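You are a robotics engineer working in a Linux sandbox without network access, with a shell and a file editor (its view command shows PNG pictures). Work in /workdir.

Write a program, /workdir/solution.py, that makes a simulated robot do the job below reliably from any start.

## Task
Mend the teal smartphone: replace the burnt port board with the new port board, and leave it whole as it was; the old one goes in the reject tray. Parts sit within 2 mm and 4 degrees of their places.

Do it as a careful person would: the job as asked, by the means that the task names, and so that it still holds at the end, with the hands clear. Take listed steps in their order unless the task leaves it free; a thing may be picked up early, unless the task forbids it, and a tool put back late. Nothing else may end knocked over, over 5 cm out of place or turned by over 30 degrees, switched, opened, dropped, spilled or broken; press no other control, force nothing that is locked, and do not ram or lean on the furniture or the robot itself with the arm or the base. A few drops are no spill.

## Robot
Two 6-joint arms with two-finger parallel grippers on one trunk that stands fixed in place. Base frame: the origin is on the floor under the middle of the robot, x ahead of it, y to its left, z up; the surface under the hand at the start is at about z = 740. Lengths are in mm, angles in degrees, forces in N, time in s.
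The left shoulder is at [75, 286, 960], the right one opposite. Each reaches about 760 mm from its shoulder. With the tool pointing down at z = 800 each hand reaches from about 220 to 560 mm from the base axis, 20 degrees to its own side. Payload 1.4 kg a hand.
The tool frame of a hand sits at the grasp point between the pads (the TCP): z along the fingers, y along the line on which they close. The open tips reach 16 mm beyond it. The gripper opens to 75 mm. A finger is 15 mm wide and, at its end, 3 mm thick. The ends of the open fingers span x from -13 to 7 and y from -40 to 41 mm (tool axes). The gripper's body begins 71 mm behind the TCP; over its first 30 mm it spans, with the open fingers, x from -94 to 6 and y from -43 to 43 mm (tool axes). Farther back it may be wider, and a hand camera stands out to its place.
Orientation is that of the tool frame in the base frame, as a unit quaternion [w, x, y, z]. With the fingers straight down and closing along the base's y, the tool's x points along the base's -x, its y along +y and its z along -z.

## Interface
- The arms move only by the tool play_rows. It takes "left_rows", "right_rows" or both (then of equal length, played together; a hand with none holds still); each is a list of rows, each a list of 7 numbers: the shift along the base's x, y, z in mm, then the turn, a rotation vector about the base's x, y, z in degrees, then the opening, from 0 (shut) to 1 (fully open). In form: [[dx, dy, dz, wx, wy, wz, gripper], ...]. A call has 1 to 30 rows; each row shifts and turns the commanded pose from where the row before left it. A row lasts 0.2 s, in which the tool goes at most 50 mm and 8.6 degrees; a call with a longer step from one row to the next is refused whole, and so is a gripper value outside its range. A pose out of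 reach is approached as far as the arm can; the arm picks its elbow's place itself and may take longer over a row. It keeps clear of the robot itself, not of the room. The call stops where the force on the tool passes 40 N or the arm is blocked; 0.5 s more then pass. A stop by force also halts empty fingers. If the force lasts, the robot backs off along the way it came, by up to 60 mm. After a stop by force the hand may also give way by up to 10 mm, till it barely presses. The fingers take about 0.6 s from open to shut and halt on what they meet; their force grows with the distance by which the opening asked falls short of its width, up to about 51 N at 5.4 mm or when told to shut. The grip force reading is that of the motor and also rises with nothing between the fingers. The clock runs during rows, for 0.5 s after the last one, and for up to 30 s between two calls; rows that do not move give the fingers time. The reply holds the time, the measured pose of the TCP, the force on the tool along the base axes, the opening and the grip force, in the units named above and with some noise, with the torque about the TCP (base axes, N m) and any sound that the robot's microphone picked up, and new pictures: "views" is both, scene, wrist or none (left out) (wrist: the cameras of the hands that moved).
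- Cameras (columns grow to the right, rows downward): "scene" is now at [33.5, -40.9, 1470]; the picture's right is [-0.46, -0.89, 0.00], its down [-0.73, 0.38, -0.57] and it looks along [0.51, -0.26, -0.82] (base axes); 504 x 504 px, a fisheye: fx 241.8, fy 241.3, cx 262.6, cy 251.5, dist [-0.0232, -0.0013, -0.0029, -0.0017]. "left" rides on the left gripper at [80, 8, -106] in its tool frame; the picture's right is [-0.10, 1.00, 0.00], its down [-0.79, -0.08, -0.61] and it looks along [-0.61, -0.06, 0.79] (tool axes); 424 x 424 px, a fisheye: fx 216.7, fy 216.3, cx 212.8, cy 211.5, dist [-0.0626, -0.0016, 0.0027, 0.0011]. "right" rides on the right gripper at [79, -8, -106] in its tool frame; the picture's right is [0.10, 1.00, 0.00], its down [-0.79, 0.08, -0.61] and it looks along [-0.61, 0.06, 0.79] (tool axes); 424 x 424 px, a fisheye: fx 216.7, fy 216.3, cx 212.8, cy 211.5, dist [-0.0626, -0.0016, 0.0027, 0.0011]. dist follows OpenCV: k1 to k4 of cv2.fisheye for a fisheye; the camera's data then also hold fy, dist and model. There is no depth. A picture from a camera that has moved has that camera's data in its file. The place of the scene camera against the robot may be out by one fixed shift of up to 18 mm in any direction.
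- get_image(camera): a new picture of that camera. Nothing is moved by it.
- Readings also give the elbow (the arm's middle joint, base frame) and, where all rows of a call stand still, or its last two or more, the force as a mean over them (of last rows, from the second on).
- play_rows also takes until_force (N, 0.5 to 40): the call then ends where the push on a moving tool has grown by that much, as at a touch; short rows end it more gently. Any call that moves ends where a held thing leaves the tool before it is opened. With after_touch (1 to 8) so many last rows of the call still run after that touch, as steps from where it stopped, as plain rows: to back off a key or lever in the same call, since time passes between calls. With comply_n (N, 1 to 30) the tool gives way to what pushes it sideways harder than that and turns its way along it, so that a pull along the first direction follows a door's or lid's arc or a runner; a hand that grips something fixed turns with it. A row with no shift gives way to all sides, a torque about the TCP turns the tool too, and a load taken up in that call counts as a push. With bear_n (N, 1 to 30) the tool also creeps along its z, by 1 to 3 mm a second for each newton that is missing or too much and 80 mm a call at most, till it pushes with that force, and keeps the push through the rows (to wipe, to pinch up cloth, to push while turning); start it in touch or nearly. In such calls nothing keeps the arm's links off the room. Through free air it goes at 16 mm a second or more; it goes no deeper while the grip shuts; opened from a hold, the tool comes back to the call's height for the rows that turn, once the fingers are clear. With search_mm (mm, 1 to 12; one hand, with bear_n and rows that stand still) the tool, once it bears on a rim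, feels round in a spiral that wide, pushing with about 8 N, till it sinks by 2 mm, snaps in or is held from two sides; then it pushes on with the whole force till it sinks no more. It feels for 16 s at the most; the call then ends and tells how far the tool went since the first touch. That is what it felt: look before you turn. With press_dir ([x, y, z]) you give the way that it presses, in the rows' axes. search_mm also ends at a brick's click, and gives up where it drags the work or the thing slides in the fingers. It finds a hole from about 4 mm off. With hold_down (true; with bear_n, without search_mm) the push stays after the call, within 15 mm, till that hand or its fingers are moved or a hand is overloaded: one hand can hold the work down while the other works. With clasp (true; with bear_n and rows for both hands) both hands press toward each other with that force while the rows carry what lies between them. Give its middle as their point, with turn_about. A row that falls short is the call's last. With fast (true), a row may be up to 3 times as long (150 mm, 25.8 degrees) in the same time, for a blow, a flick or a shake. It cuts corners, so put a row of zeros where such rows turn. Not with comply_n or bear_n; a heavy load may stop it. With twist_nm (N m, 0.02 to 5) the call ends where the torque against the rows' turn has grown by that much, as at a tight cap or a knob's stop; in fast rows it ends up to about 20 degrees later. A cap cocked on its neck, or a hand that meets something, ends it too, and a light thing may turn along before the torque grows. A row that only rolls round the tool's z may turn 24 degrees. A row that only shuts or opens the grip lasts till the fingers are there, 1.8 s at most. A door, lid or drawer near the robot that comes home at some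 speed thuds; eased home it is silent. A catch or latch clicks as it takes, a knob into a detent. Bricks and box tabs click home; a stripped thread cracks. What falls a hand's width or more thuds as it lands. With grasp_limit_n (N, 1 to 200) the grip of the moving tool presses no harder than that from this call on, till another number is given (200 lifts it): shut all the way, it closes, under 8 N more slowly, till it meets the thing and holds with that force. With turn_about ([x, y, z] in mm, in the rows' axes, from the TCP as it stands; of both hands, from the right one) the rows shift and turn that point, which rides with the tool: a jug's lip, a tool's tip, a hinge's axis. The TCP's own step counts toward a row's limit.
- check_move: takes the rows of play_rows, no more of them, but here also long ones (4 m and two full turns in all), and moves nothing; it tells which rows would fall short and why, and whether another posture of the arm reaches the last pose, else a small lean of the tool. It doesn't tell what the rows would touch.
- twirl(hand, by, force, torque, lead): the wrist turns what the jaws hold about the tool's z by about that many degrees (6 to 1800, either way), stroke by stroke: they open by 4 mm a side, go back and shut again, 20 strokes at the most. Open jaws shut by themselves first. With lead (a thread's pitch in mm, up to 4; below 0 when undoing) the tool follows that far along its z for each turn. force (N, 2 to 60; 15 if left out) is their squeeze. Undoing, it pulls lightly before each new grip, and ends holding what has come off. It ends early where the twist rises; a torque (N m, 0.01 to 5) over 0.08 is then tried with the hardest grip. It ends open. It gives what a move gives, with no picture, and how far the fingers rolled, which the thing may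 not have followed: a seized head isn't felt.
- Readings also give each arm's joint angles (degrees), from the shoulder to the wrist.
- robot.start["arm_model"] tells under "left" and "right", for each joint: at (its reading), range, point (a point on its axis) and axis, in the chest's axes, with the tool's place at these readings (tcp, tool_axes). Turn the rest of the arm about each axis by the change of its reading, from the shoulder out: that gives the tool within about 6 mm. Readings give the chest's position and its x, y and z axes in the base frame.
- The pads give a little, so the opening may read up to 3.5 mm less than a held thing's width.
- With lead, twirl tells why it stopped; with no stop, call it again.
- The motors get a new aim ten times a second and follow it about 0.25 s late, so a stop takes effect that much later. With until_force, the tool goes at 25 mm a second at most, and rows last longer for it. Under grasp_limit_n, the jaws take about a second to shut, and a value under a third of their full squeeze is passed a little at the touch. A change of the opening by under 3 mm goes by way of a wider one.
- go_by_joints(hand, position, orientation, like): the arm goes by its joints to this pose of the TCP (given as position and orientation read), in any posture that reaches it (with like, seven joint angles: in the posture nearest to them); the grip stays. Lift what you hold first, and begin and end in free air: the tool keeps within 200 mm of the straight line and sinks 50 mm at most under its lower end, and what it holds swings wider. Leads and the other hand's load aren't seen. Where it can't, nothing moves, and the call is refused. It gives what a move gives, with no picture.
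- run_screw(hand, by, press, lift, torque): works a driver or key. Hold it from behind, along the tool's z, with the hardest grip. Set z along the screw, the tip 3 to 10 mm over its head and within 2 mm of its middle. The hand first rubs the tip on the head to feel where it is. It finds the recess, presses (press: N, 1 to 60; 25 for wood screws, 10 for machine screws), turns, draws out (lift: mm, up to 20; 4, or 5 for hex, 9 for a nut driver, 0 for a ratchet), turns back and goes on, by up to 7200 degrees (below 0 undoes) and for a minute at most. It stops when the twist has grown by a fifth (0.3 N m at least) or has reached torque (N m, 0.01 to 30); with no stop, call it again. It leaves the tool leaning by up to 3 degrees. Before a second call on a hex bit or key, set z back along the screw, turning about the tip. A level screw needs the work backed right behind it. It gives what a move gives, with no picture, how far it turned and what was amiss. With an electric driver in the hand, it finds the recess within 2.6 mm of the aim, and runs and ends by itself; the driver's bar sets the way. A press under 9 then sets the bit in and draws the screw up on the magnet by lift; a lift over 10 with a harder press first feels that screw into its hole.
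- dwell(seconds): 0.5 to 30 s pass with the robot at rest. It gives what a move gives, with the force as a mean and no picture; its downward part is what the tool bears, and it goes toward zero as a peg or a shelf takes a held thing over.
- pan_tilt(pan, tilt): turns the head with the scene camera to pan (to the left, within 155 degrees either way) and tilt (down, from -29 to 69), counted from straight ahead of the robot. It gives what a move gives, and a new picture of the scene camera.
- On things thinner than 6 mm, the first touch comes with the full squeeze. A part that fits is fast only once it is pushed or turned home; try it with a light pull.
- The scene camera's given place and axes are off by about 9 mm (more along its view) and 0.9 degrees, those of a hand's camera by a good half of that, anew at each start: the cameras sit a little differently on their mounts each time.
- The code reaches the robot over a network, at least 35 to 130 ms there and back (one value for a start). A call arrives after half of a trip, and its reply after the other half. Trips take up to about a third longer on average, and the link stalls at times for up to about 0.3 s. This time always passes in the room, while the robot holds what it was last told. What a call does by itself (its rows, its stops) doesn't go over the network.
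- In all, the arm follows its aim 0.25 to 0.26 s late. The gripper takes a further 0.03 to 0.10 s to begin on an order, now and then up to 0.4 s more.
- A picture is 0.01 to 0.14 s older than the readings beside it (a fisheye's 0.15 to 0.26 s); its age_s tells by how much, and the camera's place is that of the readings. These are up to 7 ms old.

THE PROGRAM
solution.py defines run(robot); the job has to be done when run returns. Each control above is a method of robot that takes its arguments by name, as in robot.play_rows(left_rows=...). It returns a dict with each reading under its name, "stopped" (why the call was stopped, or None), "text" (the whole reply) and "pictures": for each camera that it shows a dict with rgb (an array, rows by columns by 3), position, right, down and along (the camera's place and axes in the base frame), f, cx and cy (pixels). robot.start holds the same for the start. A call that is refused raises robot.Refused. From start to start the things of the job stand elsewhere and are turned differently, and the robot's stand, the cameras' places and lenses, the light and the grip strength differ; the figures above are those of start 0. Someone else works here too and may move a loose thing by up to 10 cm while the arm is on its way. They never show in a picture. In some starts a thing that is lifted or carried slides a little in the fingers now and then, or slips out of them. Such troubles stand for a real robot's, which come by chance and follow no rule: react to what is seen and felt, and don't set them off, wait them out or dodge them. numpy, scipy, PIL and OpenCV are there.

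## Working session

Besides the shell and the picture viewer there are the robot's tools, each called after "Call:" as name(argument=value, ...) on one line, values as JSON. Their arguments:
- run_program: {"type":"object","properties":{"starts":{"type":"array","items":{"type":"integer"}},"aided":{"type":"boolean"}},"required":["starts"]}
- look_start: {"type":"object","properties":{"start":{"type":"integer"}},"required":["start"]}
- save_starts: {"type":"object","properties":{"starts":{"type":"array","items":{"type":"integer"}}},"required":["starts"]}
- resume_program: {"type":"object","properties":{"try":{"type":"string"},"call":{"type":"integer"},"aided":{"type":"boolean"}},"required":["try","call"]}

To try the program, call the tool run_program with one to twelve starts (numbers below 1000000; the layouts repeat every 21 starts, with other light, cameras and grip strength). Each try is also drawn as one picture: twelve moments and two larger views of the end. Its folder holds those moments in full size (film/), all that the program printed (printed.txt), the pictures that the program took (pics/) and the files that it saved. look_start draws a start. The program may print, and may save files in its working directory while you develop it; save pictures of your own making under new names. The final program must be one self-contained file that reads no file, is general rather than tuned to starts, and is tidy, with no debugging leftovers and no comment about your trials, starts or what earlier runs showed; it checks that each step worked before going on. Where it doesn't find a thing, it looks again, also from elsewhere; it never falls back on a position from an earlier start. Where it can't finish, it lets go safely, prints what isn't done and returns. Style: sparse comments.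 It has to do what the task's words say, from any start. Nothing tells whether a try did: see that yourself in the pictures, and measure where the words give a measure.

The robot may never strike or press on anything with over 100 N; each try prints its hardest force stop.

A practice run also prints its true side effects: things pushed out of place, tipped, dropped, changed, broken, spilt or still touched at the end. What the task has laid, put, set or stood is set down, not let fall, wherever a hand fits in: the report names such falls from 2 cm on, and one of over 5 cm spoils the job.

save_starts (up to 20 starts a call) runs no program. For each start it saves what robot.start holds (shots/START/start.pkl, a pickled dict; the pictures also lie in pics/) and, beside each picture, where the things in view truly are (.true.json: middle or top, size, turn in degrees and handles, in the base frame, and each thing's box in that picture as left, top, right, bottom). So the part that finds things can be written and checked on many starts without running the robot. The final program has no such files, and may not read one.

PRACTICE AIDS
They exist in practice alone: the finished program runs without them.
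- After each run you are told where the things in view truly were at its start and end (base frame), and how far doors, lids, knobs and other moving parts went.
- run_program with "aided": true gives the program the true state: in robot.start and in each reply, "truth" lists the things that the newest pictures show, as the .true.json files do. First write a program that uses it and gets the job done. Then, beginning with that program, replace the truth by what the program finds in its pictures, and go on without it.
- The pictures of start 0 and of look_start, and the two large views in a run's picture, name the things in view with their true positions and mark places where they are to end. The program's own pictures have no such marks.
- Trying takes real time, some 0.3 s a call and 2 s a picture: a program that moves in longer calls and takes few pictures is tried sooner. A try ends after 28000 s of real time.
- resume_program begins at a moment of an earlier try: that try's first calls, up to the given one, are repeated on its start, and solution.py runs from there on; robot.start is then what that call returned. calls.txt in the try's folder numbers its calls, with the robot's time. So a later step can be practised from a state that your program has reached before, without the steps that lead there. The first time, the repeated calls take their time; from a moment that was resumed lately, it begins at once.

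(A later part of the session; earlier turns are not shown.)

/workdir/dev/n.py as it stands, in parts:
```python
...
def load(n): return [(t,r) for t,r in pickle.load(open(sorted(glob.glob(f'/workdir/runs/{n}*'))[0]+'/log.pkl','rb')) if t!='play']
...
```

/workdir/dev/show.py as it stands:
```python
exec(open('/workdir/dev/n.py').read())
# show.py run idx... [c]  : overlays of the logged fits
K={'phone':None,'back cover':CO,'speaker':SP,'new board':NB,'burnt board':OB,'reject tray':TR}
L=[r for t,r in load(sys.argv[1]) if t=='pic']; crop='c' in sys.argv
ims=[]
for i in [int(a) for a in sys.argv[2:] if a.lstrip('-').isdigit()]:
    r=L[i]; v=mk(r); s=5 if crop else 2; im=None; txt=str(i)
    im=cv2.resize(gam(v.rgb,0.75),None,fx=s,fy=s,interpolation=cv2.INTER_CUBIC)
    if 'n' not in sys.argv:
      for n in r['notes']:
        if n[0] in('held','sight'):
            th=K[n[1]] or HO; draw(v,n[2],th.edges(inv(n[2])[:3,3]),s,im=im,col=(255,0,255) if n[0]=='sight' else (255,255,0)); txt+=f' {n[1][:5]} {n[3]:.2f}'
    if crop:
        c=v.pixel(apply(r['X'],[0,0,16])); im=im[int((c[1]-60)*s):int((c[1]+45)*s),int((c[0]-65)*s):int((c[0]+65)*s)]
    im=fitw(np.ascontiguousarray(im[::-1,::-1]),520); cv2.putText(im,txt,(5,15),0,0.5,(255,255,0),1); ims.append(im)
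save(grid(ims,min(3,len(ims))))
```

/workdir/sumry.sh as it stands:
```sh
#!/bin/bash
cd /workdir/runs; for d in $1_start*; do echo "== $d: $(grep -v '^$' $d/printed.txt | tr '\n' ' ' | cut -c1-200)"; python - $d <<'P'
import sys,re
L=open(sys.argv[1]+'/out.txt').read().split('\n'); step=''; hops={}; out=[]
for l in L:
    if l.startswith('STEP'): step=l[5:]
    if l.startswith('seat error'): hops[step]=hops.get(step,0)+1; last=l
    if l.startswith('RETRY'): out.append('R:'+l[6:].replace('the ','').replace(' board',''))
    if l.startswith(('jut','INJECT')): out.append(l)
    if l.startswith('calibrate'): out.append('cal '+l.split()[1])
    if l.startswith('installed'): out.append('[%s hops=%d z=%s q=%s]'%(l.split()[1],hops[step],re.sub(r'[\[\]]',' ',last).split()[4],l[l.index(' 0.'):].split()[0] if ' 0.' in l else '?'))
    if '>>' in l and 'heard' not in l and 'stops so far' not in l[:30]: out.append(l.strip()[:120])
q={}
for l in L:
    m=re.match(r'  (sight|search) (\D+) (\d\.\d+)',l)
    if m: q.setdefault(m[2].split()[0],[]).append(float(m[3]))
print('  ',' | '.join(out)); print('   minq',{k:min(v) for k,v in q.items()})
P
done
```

```bash
cd /workdir; ./sumry.sh 025 | cut -c1-900 | grep -v minq
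```

```text
== 025_start0: The phone is mended. 
   cal 0.91 | INJECT drop speaker set_aside [-44.8 -47.9  41.7] | R:speaker left fingers | R:fingers are not round speaker | INJECT move burnt tray (-70, -40, 20) | R:reject tray is not where it was | jut -0.7 | [new hops=2 z=0. q=0.76] | [speaker hops=2 z=-0.2 q=0.92] | INJECT drop back install [ -0.7 -51.2  38.4] | R:back cover left fingers | [back hops=1 z=1.6 q=0.95]
== 025_start10: Stopped: the new board is not where it was. Not done: fit the new board, refit the speaker, refit the back cover. 
   cal 0.82 | INJECT drop speaker set_aside [-0.9 63.4 37. ] | R:speaker left fingers | INJECT drop burnt discard [ 24.4 186.7  39. ] | R:burnt left fingers | jut 0.5 | INJECT drop new install [-57.1 140.   40.8] | R:new left fingers | R:new is not where it was | R:new is not where it was | R:new is not where it was | R:new is not where it was | R:new is not where it was | R:new is not where it was | R:new is not where it was | R:new is not where it was | R:new is not where it was | R:new is not where it was | R:new is not where it was
== 025_start12: The phone is mended. 
   cal 0.92 | INJECT drop back set_aside [  3.5 -24.1  41.4] | R:back cover left fingers | INJECT drop burnt discard [ 9.2 90.4 39.8] | R:burnt left fingers | R:burnt is not where it was | jut -3.7 | R:grip on new is at wrong depth | jut 5.0 | R:grip on new is at wrong depth | jut -0.6 | INJECT drop new install [ 2.6 62.9 42.8] | R:new left fingers | jut -0.4 | [new hops=4 z=-0.3 q=0.84] | [speaker hops=1 z=0.2 q=0.92] | [back hops=1 z=0.2 q=0.94]
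== 025_start16: The phone is mended. 
   cal 0.93 | INJECT drop speaker set_aside [-61.4 -89.1  46.2] | R:speaker left fingers | R:fingers are not round speaker | jut 1.1 | INJECT drop new install [-75.3 165.   22.1] | R:new left fingers | jut 2.3 | [new hops=6 z=2.4 q=0.83] | INJECT drop speaker install [-51.1 -64.1  39.1] | R:speaker left fingers | R:fingers are not round speaker | [speaker hops=1 z=0. q=0.85] | [back hops=3 z=0.7 q=0.87]
== 025_start2: The phone is mended. 
   cal 0.87 | INJECT drop burnt discard [ 0.9 63.1 27.9] | R:burnt left fingers | jut 0.2 | INJECT move new holder (-80, 20, 10) | R:phone is not where it was | [new hops=5 z=0.1 q=0.78] | INJECT drop speaker install [-32.4 -22.2  35.8] | R:speaker left fingers | [speaker hops=1 z=-1.9 q=0.86] | [back hops=1 z=3.5 q=0.87]
== 025_start5: Stopped: something is in the way to the new board. Not done: fit the new board, refit the speaker, refit the back cover. 
   cal 0.89 | INJECT drop back set_aside [  1.8 -79.6  37.1] | R:back cover left fingers | jut -2.5 | R:grip on new is at wrong depth | jut 4.7 | R:grip on new is at wrong depth | jut 0.8 | INJECT drop new install [-28.7 109.8  40.4] | R:new left fingers | R:something is in way to new | R:something is in way to new | R:new is not where it was | R:new is not where it was | R:something is in way to new | R:new is not where it was | R:new is not where it was | R:new is not where it was | R:something is in way to new
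== 025_start7: The phone is mended. 
   cal 0.89 | INJECT drop speaker set_aside [-19.5  13.3  44.8] | R:speaker left fingers | jut 1.3 | INJECT drop new install [-8.1 75.  40.9] | R:new left fingers | jut 1.8 | [new hops=5 z=1.3 q=0.83] | [speaker hops=1 z=0.1 q=0.91] | INJECT move back holder (-50, 70, -15) | R:phone is not where it was | [back hops=2 z=0.4 q=0.98]
== 025_start9: Stopped: the burnt board is not to be seen. Not done: put the burnt board in the tray, fit the new board, refit the speaker, refit the back cover. 
   cal 0.92 | INJECT drop burnt discard [ 22.4 147.8  47.2] | R:burnt left fingers | >> None ['right hand out of reach, approached as far as the arm can: row 29 (row 29: joint 6 at its end (1 is at the sho | >> None ['right hand out of reach, approached as far as the arm can: row 1 (row 1: joint 6 at its end (1 is at the shoul | >> None ['right hand out of reach, approached as far as the arm can: row 1 (row 1: joint 6 at its end (1 is at the shoul | >> None ['right hand out of reach, approached as far as the arm can: row 1 (row 1: joint 6 at its end (1 is at the shoul | >> None ['right hand out of reach, approached as far as the arm can: row 1 (row 1: joint 6 at its end (1 is at the shoul | >> None ['right hand out of reach, approached as far as the arm can: row 1 (row 1: joint 6 at its end (1 is at the shoul | R:fingers are not round burnt | >> None ['right hand out of reach, approached
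```

```bash
cd /workdir && awk '/INJECT drop new/,/KEEP end/' runs/025_start5/out.txt | cut -c1-120 | grep -v 'easiest' | head -34;  awk '/INJECT drop new/,/KEEP end/' runs/025_start10/out.txt | cut -c1-120 | grep 'look\|search\|sight' | head -12; awk '/INJECT drop burnt/,/KEEP end/' runs/025_start9/out.txt | cut -c1-120 | grep -v '>>' | head -40
```

```text
INJECT drop new install [-28.7 109.8  40.4]
go [372.  -7.  55.] [ 0.6  0.5  5.4  1.  -0.7  0.2] -1.4 0.0 173.9
RETRY the new board left the fingers
go [374.  20. 101.] [-0.4 -0.9  6.   0.7 -0.3  0.2] -0.1 55.8 177.5
look 30
  search new board 0.79 [373.6  -1.6   0.8] -1.2
go [383. -12.  57.] [ 2.4  1.1  1.5  0.7 -0.3  0.1] -1.0 59.8 182.5
look 31
  sight new board 0.72 [ 1.9  0.7 -3.1 -0.6 -0.  -0.8] [375.5  -0.9  -2.3]
go [381.  -7.  39.] [-1.6  1.2  1.6  0.7 -0.5  0.4] 1.7 59.8 184.4
go [379.  -4.  28.] [-1.8 -3.5  4.1 -0.5 -0.1 -0.1] 3.5 59.8 186.0
look 32
  sight new board 0.64 [-2.4  0.6  0.6 -0.9 -0.8  1.6] [373.1  -0.3  -1.7]
go [375.  -2.  20.] [ 1.8 -4.4 11.5 -1.  -0.5 -0.8] 7.3 59.8 187.5
RETRY something is in the way to the new board
go [375.  -2.  55.] [ 0.1 -1.3 -5.2 -0.9 -0.5 -0.1] -2.0 59.8 189.5
go [383. -10.  54.] [ 0.4  1.2 -1.8  0.2 -0.2  0. ] -1.1 59.8 190.7
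look 33
  sight new board 0.7 [ 2.1 -1.   0.5 -0.9 -0.1 -0.7] [375.2  -1.3  -1.2]
go [381.  -8.  40.] [ 0.9  1.7  3.9  0.4 -0.5  0.4] 1.7 59.8 192.4
go [379.  -5.  29.] [ 0.8 -0.5  3.6  0.3 -0.4 -0.1] 3.6 59.8 193.8
look 34
  sight new board 0.65 [-2.6  2.2 -0.6 -0.4 -1.7 -0.9] [372.7   0.9  -1.8]
go [374.  -1.  20.] [ 4.7 -4.3 11.7 -0.6 -0.9  0.3] 7.7 59.8 195.3
RETRY something is in the way to the new board
go [374.  -1.  55.] [-0.3 -1.1 -4.5 -0.4 -0.2  0.2] -2.3 59.8 197.3
go [382.  -9.  54.] [ 0.4 -0.9 -2.8 -0.2 -0.1 -0.2] -1.7 59.8 198.4
look 35
  sight new board 0.75 [ 2.7 -2.4  0.3 -0.7 -1.3  0.4] [375.4  -1.4  -1.5]
go [381.  -8.  40.] [ 0.7  1.9  2.2  0.1 -0.1 -0.1] 1.7 59.8 200.2
go [379.  -5.  29.] [ 1.4 -1.7  3.4  0.2 -0.2  0. ] 6.0 59.8 201.6
look 36
  sight new board 0.63 [-2.4  1.6  0.5 -0.1 -0.1  0.6] [373.    0.2  -1.1]
RETRY the new board is not where it was
look 23
  search new board 0.81 [340.2 -68.4   6.6] -1.5
look 24
  sight new board 0.49 [ 2.7  0.3 -2.5  0.7  0.7  2.1] [342.9 -68.1   4.1]
look 25
  search new board 0.89 [339.8 -68.4   6.7] -1.9
look 26
  sight new board 0.48 [ 3.  -1.5 -3.1  0.8 -0.3  1.9] [342.8 -69.8   3.6]
look 27
  search new board 0.85 [339.6 -68.5   5.8] -1.5
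look 28
  sight new board 0.53 [ 3.3 -0.6 -0.8  0.7  0.6  1.8] [342.9 -69.2   4.9]
INJECT drop burnt discard [ 22.4 147.8  47.2]
go [423.  87.  59.] [-0.2  3.9 -4.3 -0.2 -0.4  0.7] 0.9 0.0 98.9
RETRY the burnt board left the fingers
easiest 47.0 45.0
go [423.  87.  61.] [-0.3  3.  -8.3 -0.4 -0.3  0.7] 0.9 55.5 101.6
go [423.  87.  61.] [-1.7  1.5 -8.2 -0.7  0.   0.7] -1.0 55.5 102.7
go [423.  87.  61.] [-1.4 -0.8 -5.8 -0.9  0.2  0.5] -0.1 55.5 103.7
go [428. 131. 102.] [ 1.3 -0.3 10.   0.2 -0.8 -0.3] -0.5 55.5 106.1
look 15
  sight reject tray 1.0 [ 2.3 -2.6  3.2 -1.2  0.2 -0.3] [437.4 148.1   4.1]
olive 0
easiest 36.7 35.0
go [418.  93. 102.] [-2.4  1.9  3.3  0.5  0.2  0.1] 0.5 55.5 107.6
look 16
  search burnt board 0.61 [441.5  67.5   0.3] -178.3
easiest 100.0 0.0
go [451.  57.  53.] [-1.2 -1.6 -0.2  0.9 -0.3  9. ] 0.3 59.5 117.8
look 17
  sight burnt board 0.61 [ 4.7 -5.5 -4.3  2.7 -0.4  0.6] [446.3  62.   -4. ]
go [452.  56.  34.] [-1.  -0.6 19.3  0.9 -0.3  8.3] 1.0 59.5 118.8
go [450.  58.  23.] [ 2.5 -3.9 30.6  1.  -0.3  8. ] 0.3 59.5 119.8
look 18
  sight burnt board 0.61 [ 0.6  0.6  1.2  2.6 -0.7 -0.3] [446.9  62.6  -2.8]
go [448.  61.  16.] [ 3.6 -7.6 35.7  1.  -0.3  8.3] 0.9 59.5 120.9
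go [448.  61.  16.] [ 3.8 -8.  35.6  1.  -0.3  8.3] 0.0 59.5 121.7
go [447.  63.  10.] [ 6.7 -9.9 41.6  1.3 -0.2  8. ] 1.3 59.5 122.5
go [447.  63.   7.] [  5.7 -10.8  42.1   1.   -0.2   8. ] 0.5 59.5 123.5
miss [-5.4 11.  39.1]
RETRY the fingers are not round the burnt board
easiest 47.0 45.0
go [430. 128. 102.] [-55.3   9.6  31.8  -7.3   0.3   6.5] 0.7 59.5 131.2
look 19
  sight reject tray 0.99 [-2.9  1.2 -0.2 -1.7 -0.5  0.2] [434.5 149.3   3.9]
olive 0
easiest 100.0 0.0
go [456.  52.  50.] [  2.9 -29.5  32.    7.   -4.1   4.6] -1.6 59.5 139.1
look 20
  sight burnt board 0.61 [ 1.1  0.7  2.   0.1 -0.  -0.2] [447.9  63.3  -0.9]
go [454.  57.  37.] [  6.6 -33.3  48.9   7.   -4.1   4.5] -1.1 59.5 140.5
go [451.  60.  26.] [ 10.9 -34.9  64.2   6.9  -4.2   4.5] 0.8 59.5 141.4
```

```bash
cd /workdir && python dev/show.py 025_start10 23 24 n; cp tmp/a.png tmp/a1.png;  python dev/show.py 025_start5 32 n; cp tmp/a.png tmp/a2.png; python dev/show.py 025_start9 16 18 21 n;  python -c "
import cv2,numpy as np
cv2.imwrite('tmp/a.png',np.vstack([np.hstack([cv2.imread('tmp/a1.png'),cv2.imread('tmp/a2.png')]),cv2.imread('tmp/a.png')]))"; python - <<'E'
import pickle,numpy as np
np.set_printoptions(precision=0,suppress=True)
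L=[r for t,r in pickle.load(open('/workdir/runs/025_start9/log.pkl','rb')) if t=='pic']
for r in L[15:24]: print(np.array(r['rep']['right_joint angles']))
print(np.array(pickle.load(open('/workdir/shots/1/start.pkl','rb'))['arm_model']['right']['range']))
E
```

```text
[ 46.  58.   0.  47.  50.  70. -40.]
[ 47.  57.   0.  48.  58.  76. -42.]
[ 38.  60.   0.  55.  63.  89. 117.]
[ 38.  60.   0.  55.  63.  89. 117.]
[ 52.  59.   0.  39.  65.  74. -42.]
[ 33.  47.   0.  74.  50.  86. 117.]
[ 33.  48.   0.  71.  52.  86. 117.]
[33. 74.  0. 18. 84. 79. 92.]
[ 36.  62.   0.  41.  81.  92. 117.]
[[-148.  173.]
 [ -88.  118.]
 [   0.    0.]
 [   2.  175.]
 [ -88.   88.]
 [   2.  178.]
 [-118.  118.]]
```

View /workdir/tmp/a.png

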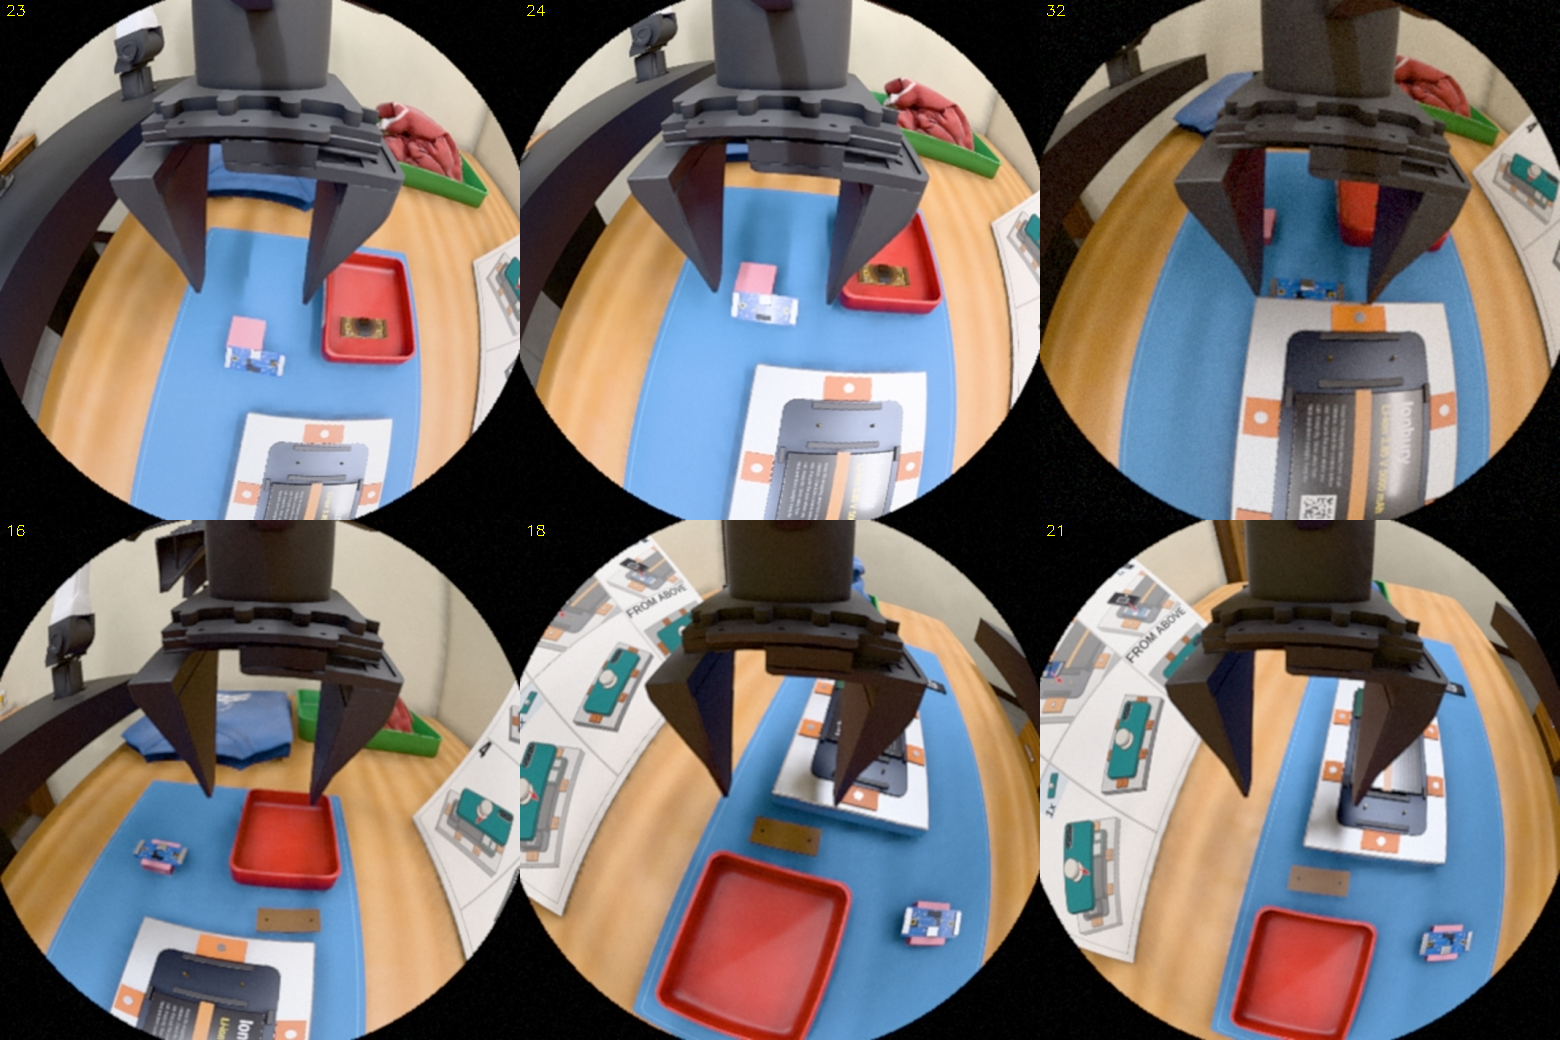

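```bash
cd /workdir && wc -l src/* && cat src/a_vision.py
```

```text
  360 src/a_vision.py
  108 src/b_arm.py
  486 src/c_job.py
   17 src/d_run.py
  971 total
"""Replace the port board of the teal phone, with the right arm and its camera.

Cover and speaker are laid on the mat, the burnt board goes to the tray, then the new
board, the speaker and the cover go in. Poses are 4x4 matrices; units mm, degrees, N.
"""
import cv2
import numpy as np
from numpy.linalg import inv, norm
from scipy.spatial.transform import Rotation

# ---------------------------------------------------------------- geometry


def turn(vector):
    return Rotation.from_rotvec(np.radians(np.asarray(vector, float))).as_matrix()


def angles(R):
    return np.degrees(Rotation.from_matrix(R).as_rotvec())


def spin(yaw):
    return turn([0, 0, yaw])


def yaw_of(T):
    return np.degrees(np.arctan2(T[1, 0], T[0, 0]))


def pose(place=(0, 0, 0), R=np.eye(3)):
    T = np.eye(4)
    T[:3, :3], T[:3, 3] = R, place
    return T


def pose_from_axes(place, axes):
    u, _, vt = np.linalg.svd(np.array(axes).T)
    return pose(place, u @ vt)


def apply(T, points):
    return np.asarray(points, float) @ T[:3, :3].T + T[:3, 3]


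def gap(A, B):
    """Shift and rotation vector that lead from pose A to pose B."""
    return np.r_[B[:3, 3] - A[:3, 3], angles(B[:3, :3] @ A[:3, :3].T)]


def shifted(T, step):
    return pose(T[:3, 3] + step[:3], turn(step[3:]) @ T[:3, :3])


def flattened(T):
    return pose(T[:3, 3], spin(yaw_of(T)))


def lift(T, height):
    return pose([0, 0, height]) @ T


def upright(yaw, lean=0):
    """Fingers down, turned by yaw and leaning about the line on which they close."""
    return spin(yaw) @ turn([0, -lean, 0]) @ np.diag([-1.0, 1.0, -1.0])


# ---------------------------------------------------------------- edge models
# An edge point is a row: place, direction (anticlockwise round its patch), and RGB
# weights under which the patch is brighter than its surroundings.

LIGHT = np.array([0.35, 0.35, 0.35])
WHITE = np.array([1.0, 0.0, 0.0])
TEAL = np.array([-0.6, 1.0, -0.55])
BLUE = np.array([-1.0, 0.0, 1.0])
BRASS = np.array([0.2, 0.8, -1.0])
OLIVE = np.array([-0.3, 1.3, -1.0])
ORANGE = np.array([0.3, -0.2, -1.0])
RED = np.array([1.0, -1.0, 0.0])
BLACK = np.array([-0.3, -0.4, -0.5])


def line(a, b, colour, n, trim=0.0):
    a, b = np.array(a, float), np.array(b, float)
    t = trim + (1 - 2 * trim) * (np.arange(n)[:, None] + 0.5) / n
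    return np.hstack([a + t * (b - a), np.tile(np.r_[(b - a) / norm(b - a), colour], (n, 1))])


def arc(centre, radius, colour, n, start=0, end=360):
    a = np.radians(start + (np.arange(n) + 0.5) / n * (end - start))
    c, s = np.cos(a), np.sin(a)
    return np.column_stack([centre + radius * np.column_stack([c, s, 0 * a]), -s, c, 0 * a, np.tile(colour, (n, 1))])


def chain(corners, z, colour, counts, trim=0.1):
    P = [(x, y, z) for x, y in corners]
    return np.vstack([line(a, b, colour, n, trim) for a, b, n in zip(P, P[1:] + P[:1], counts)])


def box(centre, hx, hy, radius, colour, counts):
    """Rounded rectangle; counts are the points on a corner, a side along x and a side along y."""
    c, rows = np.array(centre, float), []
    for i, (sx, sy) in enumerate(((1, 1), (-1, 1), (-1, -1), (1, -1))):
        rows.append(arc(c + [sx * (hx - radius), sy * (hy - radius), 0], radius, colour, counts[0], 90 * i, 90 * i + 90))
    for s in (1, -1):
        rows.append(line(c + [s * (hx - radius), s * hy, 0], c + [-s * (hx - radius), s * hy, 0], colour, counts[1]))
        rows.append(line(c + [s * hx, -s * (hy - radius), 0], c + [s * hx, s * (hy - radius), 0], colour, counts[2]))
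    return np.vstack(rows)


def facing(edges, eye):
    """Above zero where the wall under an edge point is turned toward the eye."""
    d = eye - edges[:, :3]
    return (d[:, 0] * edges[:, 4] - d[:, 1] * edges[:, 3]) / d[:, 2]


def silhouette(edges, eye, foot=0.0):
    edges[facing(edges, eye) > 0, 2] = foot
    return edges


def holder_edges(eye):
    rows = [box([0, 0, 15.3], 56.95, 99.43, 1.5, WHITE, (0, 30, 50))]
    for s in (1, -1):
        rows.append(chain([(15 * s, 87.5 * s), (15 * s, 95.74 * s), (-15 * s, 95.74 * s), (-15 * s, 87.5 * s)],
                          17.8, ORANGE, (4, 8, 4)))
        for y in (32, -32):
            rows.append(chain([(46.3 * s, y - 10 * s), (54.14 * s, y - 10 * s), (54.14 * s, y + 10 * s),
                               (46.3 * s, y + 10 * s)], 17.8, ORANGE, (4, 6, 4)))
    return np.vstack(rows)


def cover_edges(eye):
    top, foot = arc([0, 8, 28.7], 17.5, -TEAL, 32), arc([0, 8, 8], 18.3, -TEAL, 32)
    return np.vstack([box([0, 0, 8], 37.5, 80, 9.63, TEAL, (4, 12, 28)),
                      box([21.97, -56.09, 8.5], 7.42, 20.23, 7.41, -TEAL, (3, 0, 8)),
                      top[facing(top, eye) < 0.03], foot[facing(foot, eye) > 0.2]])


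def phone_edges(eye):
    cover = cover_edges(eye - [0, 0, 19])
    cover[:, 2] += 19
    return np.vstack([holder_edges(eye), cover])


def speaker_edges(eye):
    return np.vstack([silhouette(box([0, 0, 4], 25.6, 12.5, 2, -LIGHT, (0, 12, 6)), eye),
                      box([0, 2.65, 4], 10.57, 6.97, 3.9, LIGHT, (2, 8, 4)),
                      box([0, 2.6, 4], 7.88, 4.42, 1.5, -LIGHT, (1, 6, 3)),
                      chain([(-4.28, -10.8), (4.28, -10.8), (0, -5.25)], 4, LIGHT, (3, 3, 3), 0.2),
                      arc([15.7, 0.2, 4], 2.3, BRASS, 6), arc([-15.7, 0.2, 4], 2.3, BRASS, 6)])


def new_board_edges(eye):
    outline = chain([(-19, -10), (19, -10), (19, 9.7), (4, 9.7), (-4, 9.7), (-19, 9.7)], 2.2, BLUE, (12, 0, 5, 0, 5))
    chip = [(-6.1, -8.32), (5.37, -8.32), (5.37, -4.37), (0, -4.37), (-2.93, -2.6), (-2.93, 1.36), (-6.1, 1.36)]
    rows = [silhouette(outline, eye, 0.5), chain(chip, 2.47, [0, -0.4, -0.7], (5, 2, 3, 0, 2, 1, 5)),
            chain([(-4.5, 10.4), (-4.5, 1.62), (4.5, 1.62), (4.5, 10.4)], 3.22, -BLUE, (3, 4, 3))]
    for s in (1, -1):
        rows += [arc([15.67 * s, -0.13, 2.2], 2.26, BRASS, 10),
                 line([19.2 * s, -8 * s, 3.1], [19.2 * s, 8 * s, 3.1], BLUE, 8),
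                 line([23.37 * s, -8 * s, 3.4], [23.37 * s, 8 * s, 3.4], -BLUE, 8)]
    return np.vstack(rows)


def burnt_board_edges(eye):
    outline = chain([(-9, 9.9), (-23, 9.9), (-23, -9.8), (23, -9.8), (23, 9.9), (9, 9.9)], 2.4, OLIVE, (6, 8, 16, 8, 6))
    return np.vstack([silhouette(outline, eye), arc([16, 0, 2.2], 2.9, BRASS, 6), arc([-16, 0, 2.2], 2.9, BRASS, 6),
                      arc([0, 3.1, 2.2], 13, -BRASS, 8, -40, 25), arc([0, 3.1, 2.2], 13, -BRASS, 8, 155, 220)])


def tray_edges(eye):
    return silhouette(box([0, 0, 22], 42.5, 55.1, 10.8, RED, (3, 14, 18)), eye, 2.5)


FINGER = np.array([[-53.5, 2.4, -41.85], [-6.9, 0, 14.15], [7, 0, 14.15], [7, 2.68, 14.15], [7, 7.5, -12.83],
                   [7, 21.7, -46.85]])


def finger(width, side):
    return (FINGER + [0, width / 2, 0]) * [1, side, 1]


def finger_edges(width):
    rows = []
    for side in (1, -1):
        P = finger(width, side)
        for a, b, n, trim in zip(P, P[1:], (30, 5, 3, 12, 20), (0.02, 0.15, 0.4, 0.08, 0.08)):
            rows.append(line(a, b, BLACK, n, trim) if side < 0 else line(b, a, BLACK, n, trim))
    return np.vstack(rows)


class Thing:
    """Its frame is at the middle of its underside; size is length, width and the height of its top face."""

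    def __init__(self, name, edges, size, enough, width=None, home=None):
        self.name, self.edges, self.size = name, edges, np.array(size, float)
        self.enough = enough        # share of the edge points that must agree with a picture
        self.width = width          # between the fingers
        self.home = home            # pose in the holder's frame
        self.sink = 0.0             # how far below it the fingertips are sent
        self.pose, self.known, self.at_home = None, False, False

    def corners(self, margin=0.0):
        x, y = self.size[:2] / 2 + margin
        return np.array([[x, y, 0], [-x, y, 0], [-x, -y, 0], [x, -y, 0]])


# ---------------------------------------------------------------- vision


class View:
    """A picture of the hand's camera, with a mask over what hides the bench."""

    def __init__(self, picture):
        self.lens = picture
        self.rgb = picture['rgb'].astype(np.float32)
        self.mask = np.zeros(self.rgb.shape[:2], np.uint8)
        self.room = None

    def pixel(self, X):
        r = np.hypot(X[..., 0], X[..., 1]) + 1e-9
        theta = np.arctan2(r, X[..., 2])
        d = theta * np.polyval([*self.lens['dist'][::-1], 1], theta ** 2) / r
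        return np.stack([self.lens['f'] * d * X[..., 0] + self.lens['cx'],
                         self.lens['fy'] * d * X[..., 1] + self.lens['cy']], -1)

    def hide(self, T, polygon):
        P = np.vstack([np.linspace(a, b, 8) for a, b in zip(polygon, np.roll(polygon, -1, 0))])
        outline = [self.pixel(apply(T, P)).round().astype(np.int32)]
        cv2.fillPoly(self.mask, outline, 1)
        cv2.polylines(self.mask, outline, True, 1, 6)

    def hide_hand(self, mount, width):
        for s in (1, -1):
            root = [[7, s * (width / 2 + 30), -72], [-60, s * (width / 2 + 30), -72], [-60, s * width / 2, -72]]
            self.hide(mount, np.vstack([finger(width, s), root]))
        self.mask[int(self.pixel(apply(mount, [7, 0, -66]))[1]):] = 1

    def shows(self, uv):
        inside = norm(uv - np.array(self.mask.shape) / 2, axis=-1) < 0.48 * len(self.mask)
        return inside & (sample(self.mask, uv) == 0)

    def project(self, T, edges):
        """Pixels of edge points, with the directions along and across the edge."""
        p = self.pixel(apply(T, edges[:, :3]))
        along = self.pixel(apply(T, edges[:, :3] + 0.2 * edges[:, 3:6])) - p
        along /= norm(along, axis=1, keepdims=True)
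        return p, along, np.column_stack([-along[:, 1], along[:, 0]])

    def from_above(self, T, z, half, grain):
        """The plane at height z of frame T as a square picture, rows along x, and where it is seen."""
        g = np.arange(-half, half + 1) * grain
        uv = self.pixel(apply(T, np.stack(np.broadcast_arrays(g[:, None], g[None], z), -1)))
        return sample(self.rgb, uv), self.shows(uv)

    def olive_area(self, T, size):
        """Square millimetres in the burnt board's colour within a rectangle round T."""
        image, shown = self.from_above(T, 3, 50, 1.0)
        red, green, blue = image.transpose(2, 0, 1)
        x, y = np.abs(np.mgrid[-50:51, -50:51])
        return (shown & (x < size[0] / 2) & (y < size[1] / 2) & (green > 0.55 * red) & (blue < 0.7 * green)).sum()

    def nearest_edges(self, T, edges, reach):
        """The best step in colour across each edge point: place, normal, weight, visibility."""
        p, along, across = self.project(T, edges)
        s = np.arange(-reach - 1.5, reach + 1.51, 0.5)
        uv = (p[:, None, None] + s[None, :, None, None] * across[:, None, None]
              + np.array([-1, 0, 1.0])[None, None, :, None] * along[:, None, None])
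        profile = (sample(self.rgb, uv).mean(2) * edges[:, None, 6:]).sum(-1)
        step, s = profile[:, :-4] + profile[:, 1:-3] - profile[:, 3:-1] - profile[:, 4:], s[2:-2]
        k = np.argmax((step * np.exp(-0.5 * (s / (1.2 * reach)) ** 2))[:, 1:-1], 1) + 1
        a, b, c = (step[np.arange(len(k)), k + i] for i in (-1, 0, 1))
        offset = s[k] + 0.5 * np.clip(0.5 * (a - c) / np.minimum(a - 2 * b + c, -1e-6), -1, 1)
        shown = self.shows(p)
        return p + offset[:, None] * across, across, shown * (b > 12) * np.minimum(b / 40, 1), shown

    def shift_scores(self, T, edges, shifts):
        down, right = np.gradient(cv2.GaussianBlur(self.rgb, (0, 0), 1.0), axis=(0, 1))
        p, _, across = self.project(T, edges)
        uv = p[:, None] + shifts
        slope = sample(right, uv) * across[:, None, :1] + sample(down, uv) * across[:, None, 1:]
        return np.clip(-(slope * edges[:, None, 6:]).sum(-1) / 8, -0.3, 1).mean(0)


def sample(image, uv):
    flat = uv.astype(np.float32).reshape(len(uv), -1, 2)
    return cv2.remap(image, flat[..., 0], flat[..., 1], cv2.INTER_LINEAR).reshape(uv.shape[:-1] + image.shape[2:])


def track(pairs, guess, spread, pivot, reaches, least_shown, x=np.zeros(6)):
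    """Fit one pose to (view, edges) pairs, near the guess. Returns it and the share of points that agree."""
    def moved(x):
        return guess @ pose(pivot + x[:3], turn(x[3:])) @ pose(-pivot)

    def misfit(x):
        T = moved(x)
        return np.concatenate([((view.pixel(apply(T, edges[:, :3])) - hit[0]) * hit[1]).sum(1)
                               for (view, edges), hit in zip(pairs, hits)])

    prior = (0.25 / np.array(spread, float)) ** 2
    for reach in reaches:
        hits = [view.nearest_edges(moved(x), edges, reach) for view, edges in pairs]
        weight = np.concatenate([hit[2] for hit in hits])
        for _ in range(3):
            e = misfit(x)
            J = np.column_stack([(misfit(x + 0.01 * v) - e) / 0.01 for v in np.eye(6)])
            w = weight / (1 + (4 * e / reach) ** 2) ** 2
            x = x - np.linalg.solve(J.T @ (J * w[:, None]) + np.diag(prior), J.T @ (w * e) + prior * x)
    shown = sum(hit[3].sum() for hit in hits)
    return moved(x), ((weight > 0) & (np.abs(misfit(x)) < 0.7)).sum() / max(shown, least_shown * len(weight))


def scan(view, thing, T, reach, swing, count):
    """The most promising shifts and turns of a thing in the plane of its face, round the pose T."""
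    radius, face = norm(thing.size[:2]) / 2, thing.size[2]
    grain = max(0.8, radius / 40)
    n, rim = int(reach / grain), int((radius + 30) / grain)
    image, shown = view.from_above(T, face, n + rim, grain)
    gx, gy = np.gradient(cv2.GaussianBlur(image, (0, 0), 1.0) / 6, axis=(0, 1)) * shown[..., None]
    eye, responses, found = inv(T)[:3, 3], {}, []
    for yaw in np.linspace(-swing, swing, 2 * int(np.ceil(np.radians(swing) * radius / grain / 2.5)) + 1):
        R = spin(yaw)
        edges = thing.edges(eye @ R)
        P, along = edges[:, :3] @ R.T, edges[:, 3:6] @ R.T
        P = eye + (P - eye) * (face - eye[2]) / (P[:, 2:] - eye[2])
        cells = np.clip(np.round(P[:, :2] / grain).astype(int), -rim, rim) + rim
        sectors = np.round(np.arctan2(along[:, 1], along[:, 0]) * 8 / np.pi).astype(int) % 16
        score = np.zeros((2 * n + 1, 2 * n + 1), np.float32)
        for (i, j), sector, colour in zip(cells, sectors, edges[:, 6:].astype(np.float32)):
            key = (sector, *colour)
            if key not in responses:
                a = sector * np.pi / 8
                responses[key] = np.clip(float(np.cos(a)) * (gy @ colour) - float(np.sin(a)) * (gx @ colour), -1, 1)
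            score += responses[key][i:i + 2 * n + 1, j:j + 2 * n + 1]
        i, j = np.unravel_index(score.argmax(), score.shape)
        found.append((score[i, j] / len(edges), pose([(i - n) * grain, (j - n) * grain, 0], R)))
    return [T @ step for _, step in sorted(found, key=lambda f: -f[0])[:count]]


def match(view, thing, T, reach, swing, spread, count=2, least_shown=0.45):
    """The best fit of a thing round the pose T (camera frame), and how much of it agrees."""
    reaches = (8, 6, 4, 3, 2, 2) if thing.size[1] > 100 else (3, 3, 2, 2)
    fits = []
    for guess in scan(view, thing, T, reach, swing, count):
        edges = thing.edges(inv(guess)[:3, 3])
        fits.append(track([(view, edges)], guess, spread, np.array([0, 0, thing.size[2]]), reaches, least_shown))
    return max(fits, key=lambda fit: fit[1])


def allow_slant(view, thing, fit):
    """Where a part fits poorly lying flat, see whether it fits much better lying aslant."""
    best, pivot = fit, np.array([0, 0, thing.size[2]])
    if thing.width and fit[1] < 0.8:
        for slant in ((0, 0), (15, 0), (-15, 0), (0, 15), (0, -15)):
            guess = fit[0] @ pose(pivot, turn([*slant, 0])) @ pose(-pivot)
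            edges = thing.edges(inv(guess)[:3, 3])
            other = track([(view, edges)], guess, (10, 10, 10, 12, 12, 10), pivot, (4, 3, 3, 2, 2, 2), 0.7)
            if other[1] > max(best[1], fit[1] + 0.1, thing.enough + 0.05):
                best = other
    return best
```

```bash
cd /workdir && cat src/b_arm.py
```

```text
# ---------------------------------------------------------------- the arm


class Arm:
    """The right arm, in the frame of its readings. Commands lead each joint by its friction band."""

    JOINTS = [0, 1, 3, 4, 5, 6]
    BAND = np.array([0.25, 0.85, 0.35, 0.35, 0.25, 0.38])
    TURNOVER = np.array([0.15, 0.15, 0.3, 0.3, 0.5, 0.4])

    def __init__(self, robot):
        self.robot, self.opening, self.heard = robot, 75.0, ''
        model, chest = robot.start['arm_model']['right'], np.array(robot.start['chest position'])
        self.zero, self.limits, points, axes = (np.array(model[key])[self.JOINTS]
                                                for key in ('at', 'range', 'point', 'axis'))
        self.points, self.axes = points + chest, axes / norm(axes, axis=1, keepdims=True)
        self.tip = pose_from_axes(model['tcp'] + chest, model['tool_axes'])
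        self.read(robot.start)
        self.restart()

    def forward(self, q):
        T, axes, points = np.eye(4), [], []
        for axis, point, R in zip(self.axes, self.points, turn(self.axes * (q - self.zero)[:, None])):
            axes.append(T[:3, :3] @ axis)
            points.append(apply(T, point))
            T = T @ pose(point - R @ point, R)
        T = T @ self.tip
        return T, np.vstack([np.radians(np.cross(axes, T[:3, 3] - points)).T, np.transpose(axes)])

    def inverse(self, T, q):
        for _ in range(20):
            now, J = self.forward(q)
            error = gap(now, T)
            if np.abs(error).max() < 1e-3:
                break
            step = np.linalg.solve(J.T @ J + 1e-4 * np.eye(6), J.T @ error)
            q = q + step / max(1, np.abs(step).max() / 15)
        return q

    def bearing(self, T):
        x, y = T[:2, 3] - self.points[0, :2]
        return np.degrees(np.arctan2(y, x))

    def strain(self, T):
        """Zero for an easy pose; it grows as the elbow straightens or a joint nears its limit."""
        q = self.inverse(T, np.array([self.bearing(T), 40, 80, 60, 90, -50]))
        if np.abs(gap(self.forward(q)[0], T)).max() > 0.1:
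            return 1000
        margin = np.minimum(q - self.limits[:, 0], self.limits[:, 1] - q).min()
        return 0.05 * max(0, 54 - q[2]) ** 2 + 100 * (q[2] < 34) + 100 * (margin < 5)

    def read(self, reply):
        w, x, y, z = reply['right_orientation']
        self.pose = pose(reply['right_position'], Rotation.from_quat([x, y, z, w]).as_matrix())
        self.q = self.inverse(self.pose, np.array(reply['right_joint angles'])[self.JOINTS])
        self.width, self.push = reply['right_width'], reply['right_ft_force'][2]
        self.reply = reply  #D

    def restart(self):
        self.aim, self.aim_q, self.command = self.pose, self.q, self.pose
        self.side, self.offset = np.zeros(6), np.zeros(6)

    def play(self, steps, **options):
        rows = []
        for step in steps:
            n = int(max(norm(step[:3]) / 45, norm(step[3:]) / 8)) + 1
            rows += [[*map(float, step / n), min(self.opening / 75, 1.0)]] * n
        for i in range(0, len(rows), 30):
            reply = self.robot.play_rows(right_rows=rows[i:i + 30], **options)
            self.read(reply)
            self.heard += ' '.join(part for part in reply['text'].split('\n') if 'heard' in part)
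            extra(reply)  #D
            if reply['stopped']:
                self.restart()
                break

    def glide(self, *goals, step=25, flip=True):
        """Straight lines through the goals. Without flip, the joints are taken to keep their directions."""
        steps = []
        for goal in goals:
            way = gap(self.aim, goal)
            n = int(max(norm(way[:3]) / step, norm(way[3:]) / 6)) + 1
            for k in range(1, n + 1):
                q = self.inverse(shifted(self.aim, way * k / n), self.aim_q)
                self.side = np.clip(self.side + flip * (q - self.aim_q) / self.TURNOVER, -1, 1)
                command = self.forward(q + self.offset + self.side * self.BAND)[0]
                steps.append(gap(self.command, command))
                self.aim_q, self.command = q, command
            self.aim = goal
        self.play(steps + [np.zeros(6)])

    def learn(self):
        """Add most of the present error to later commands. Only for a hand in free air."""
        error = gap(self.pose, self.aim)
        error[:3] = 0.75 * np.clip(error[:3], -8, 8)
        error[3:] -= np.clip(error[3:], -0.3, 0.3)
        self.offset = self.offset + np.linalg.solve(self.forward(self.aim_q)[1], error)

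    def ease(self):
        """Take the lead off the joints, so that they do not creep on."""
        self.side = np.zeros(6)
        self.glide(self.aim)

    def jaws(self, opening):
        self.opening = opening
        self.play([np.zeros(6)] * (3 if opening else 4), grasp_limit_n=30)
```

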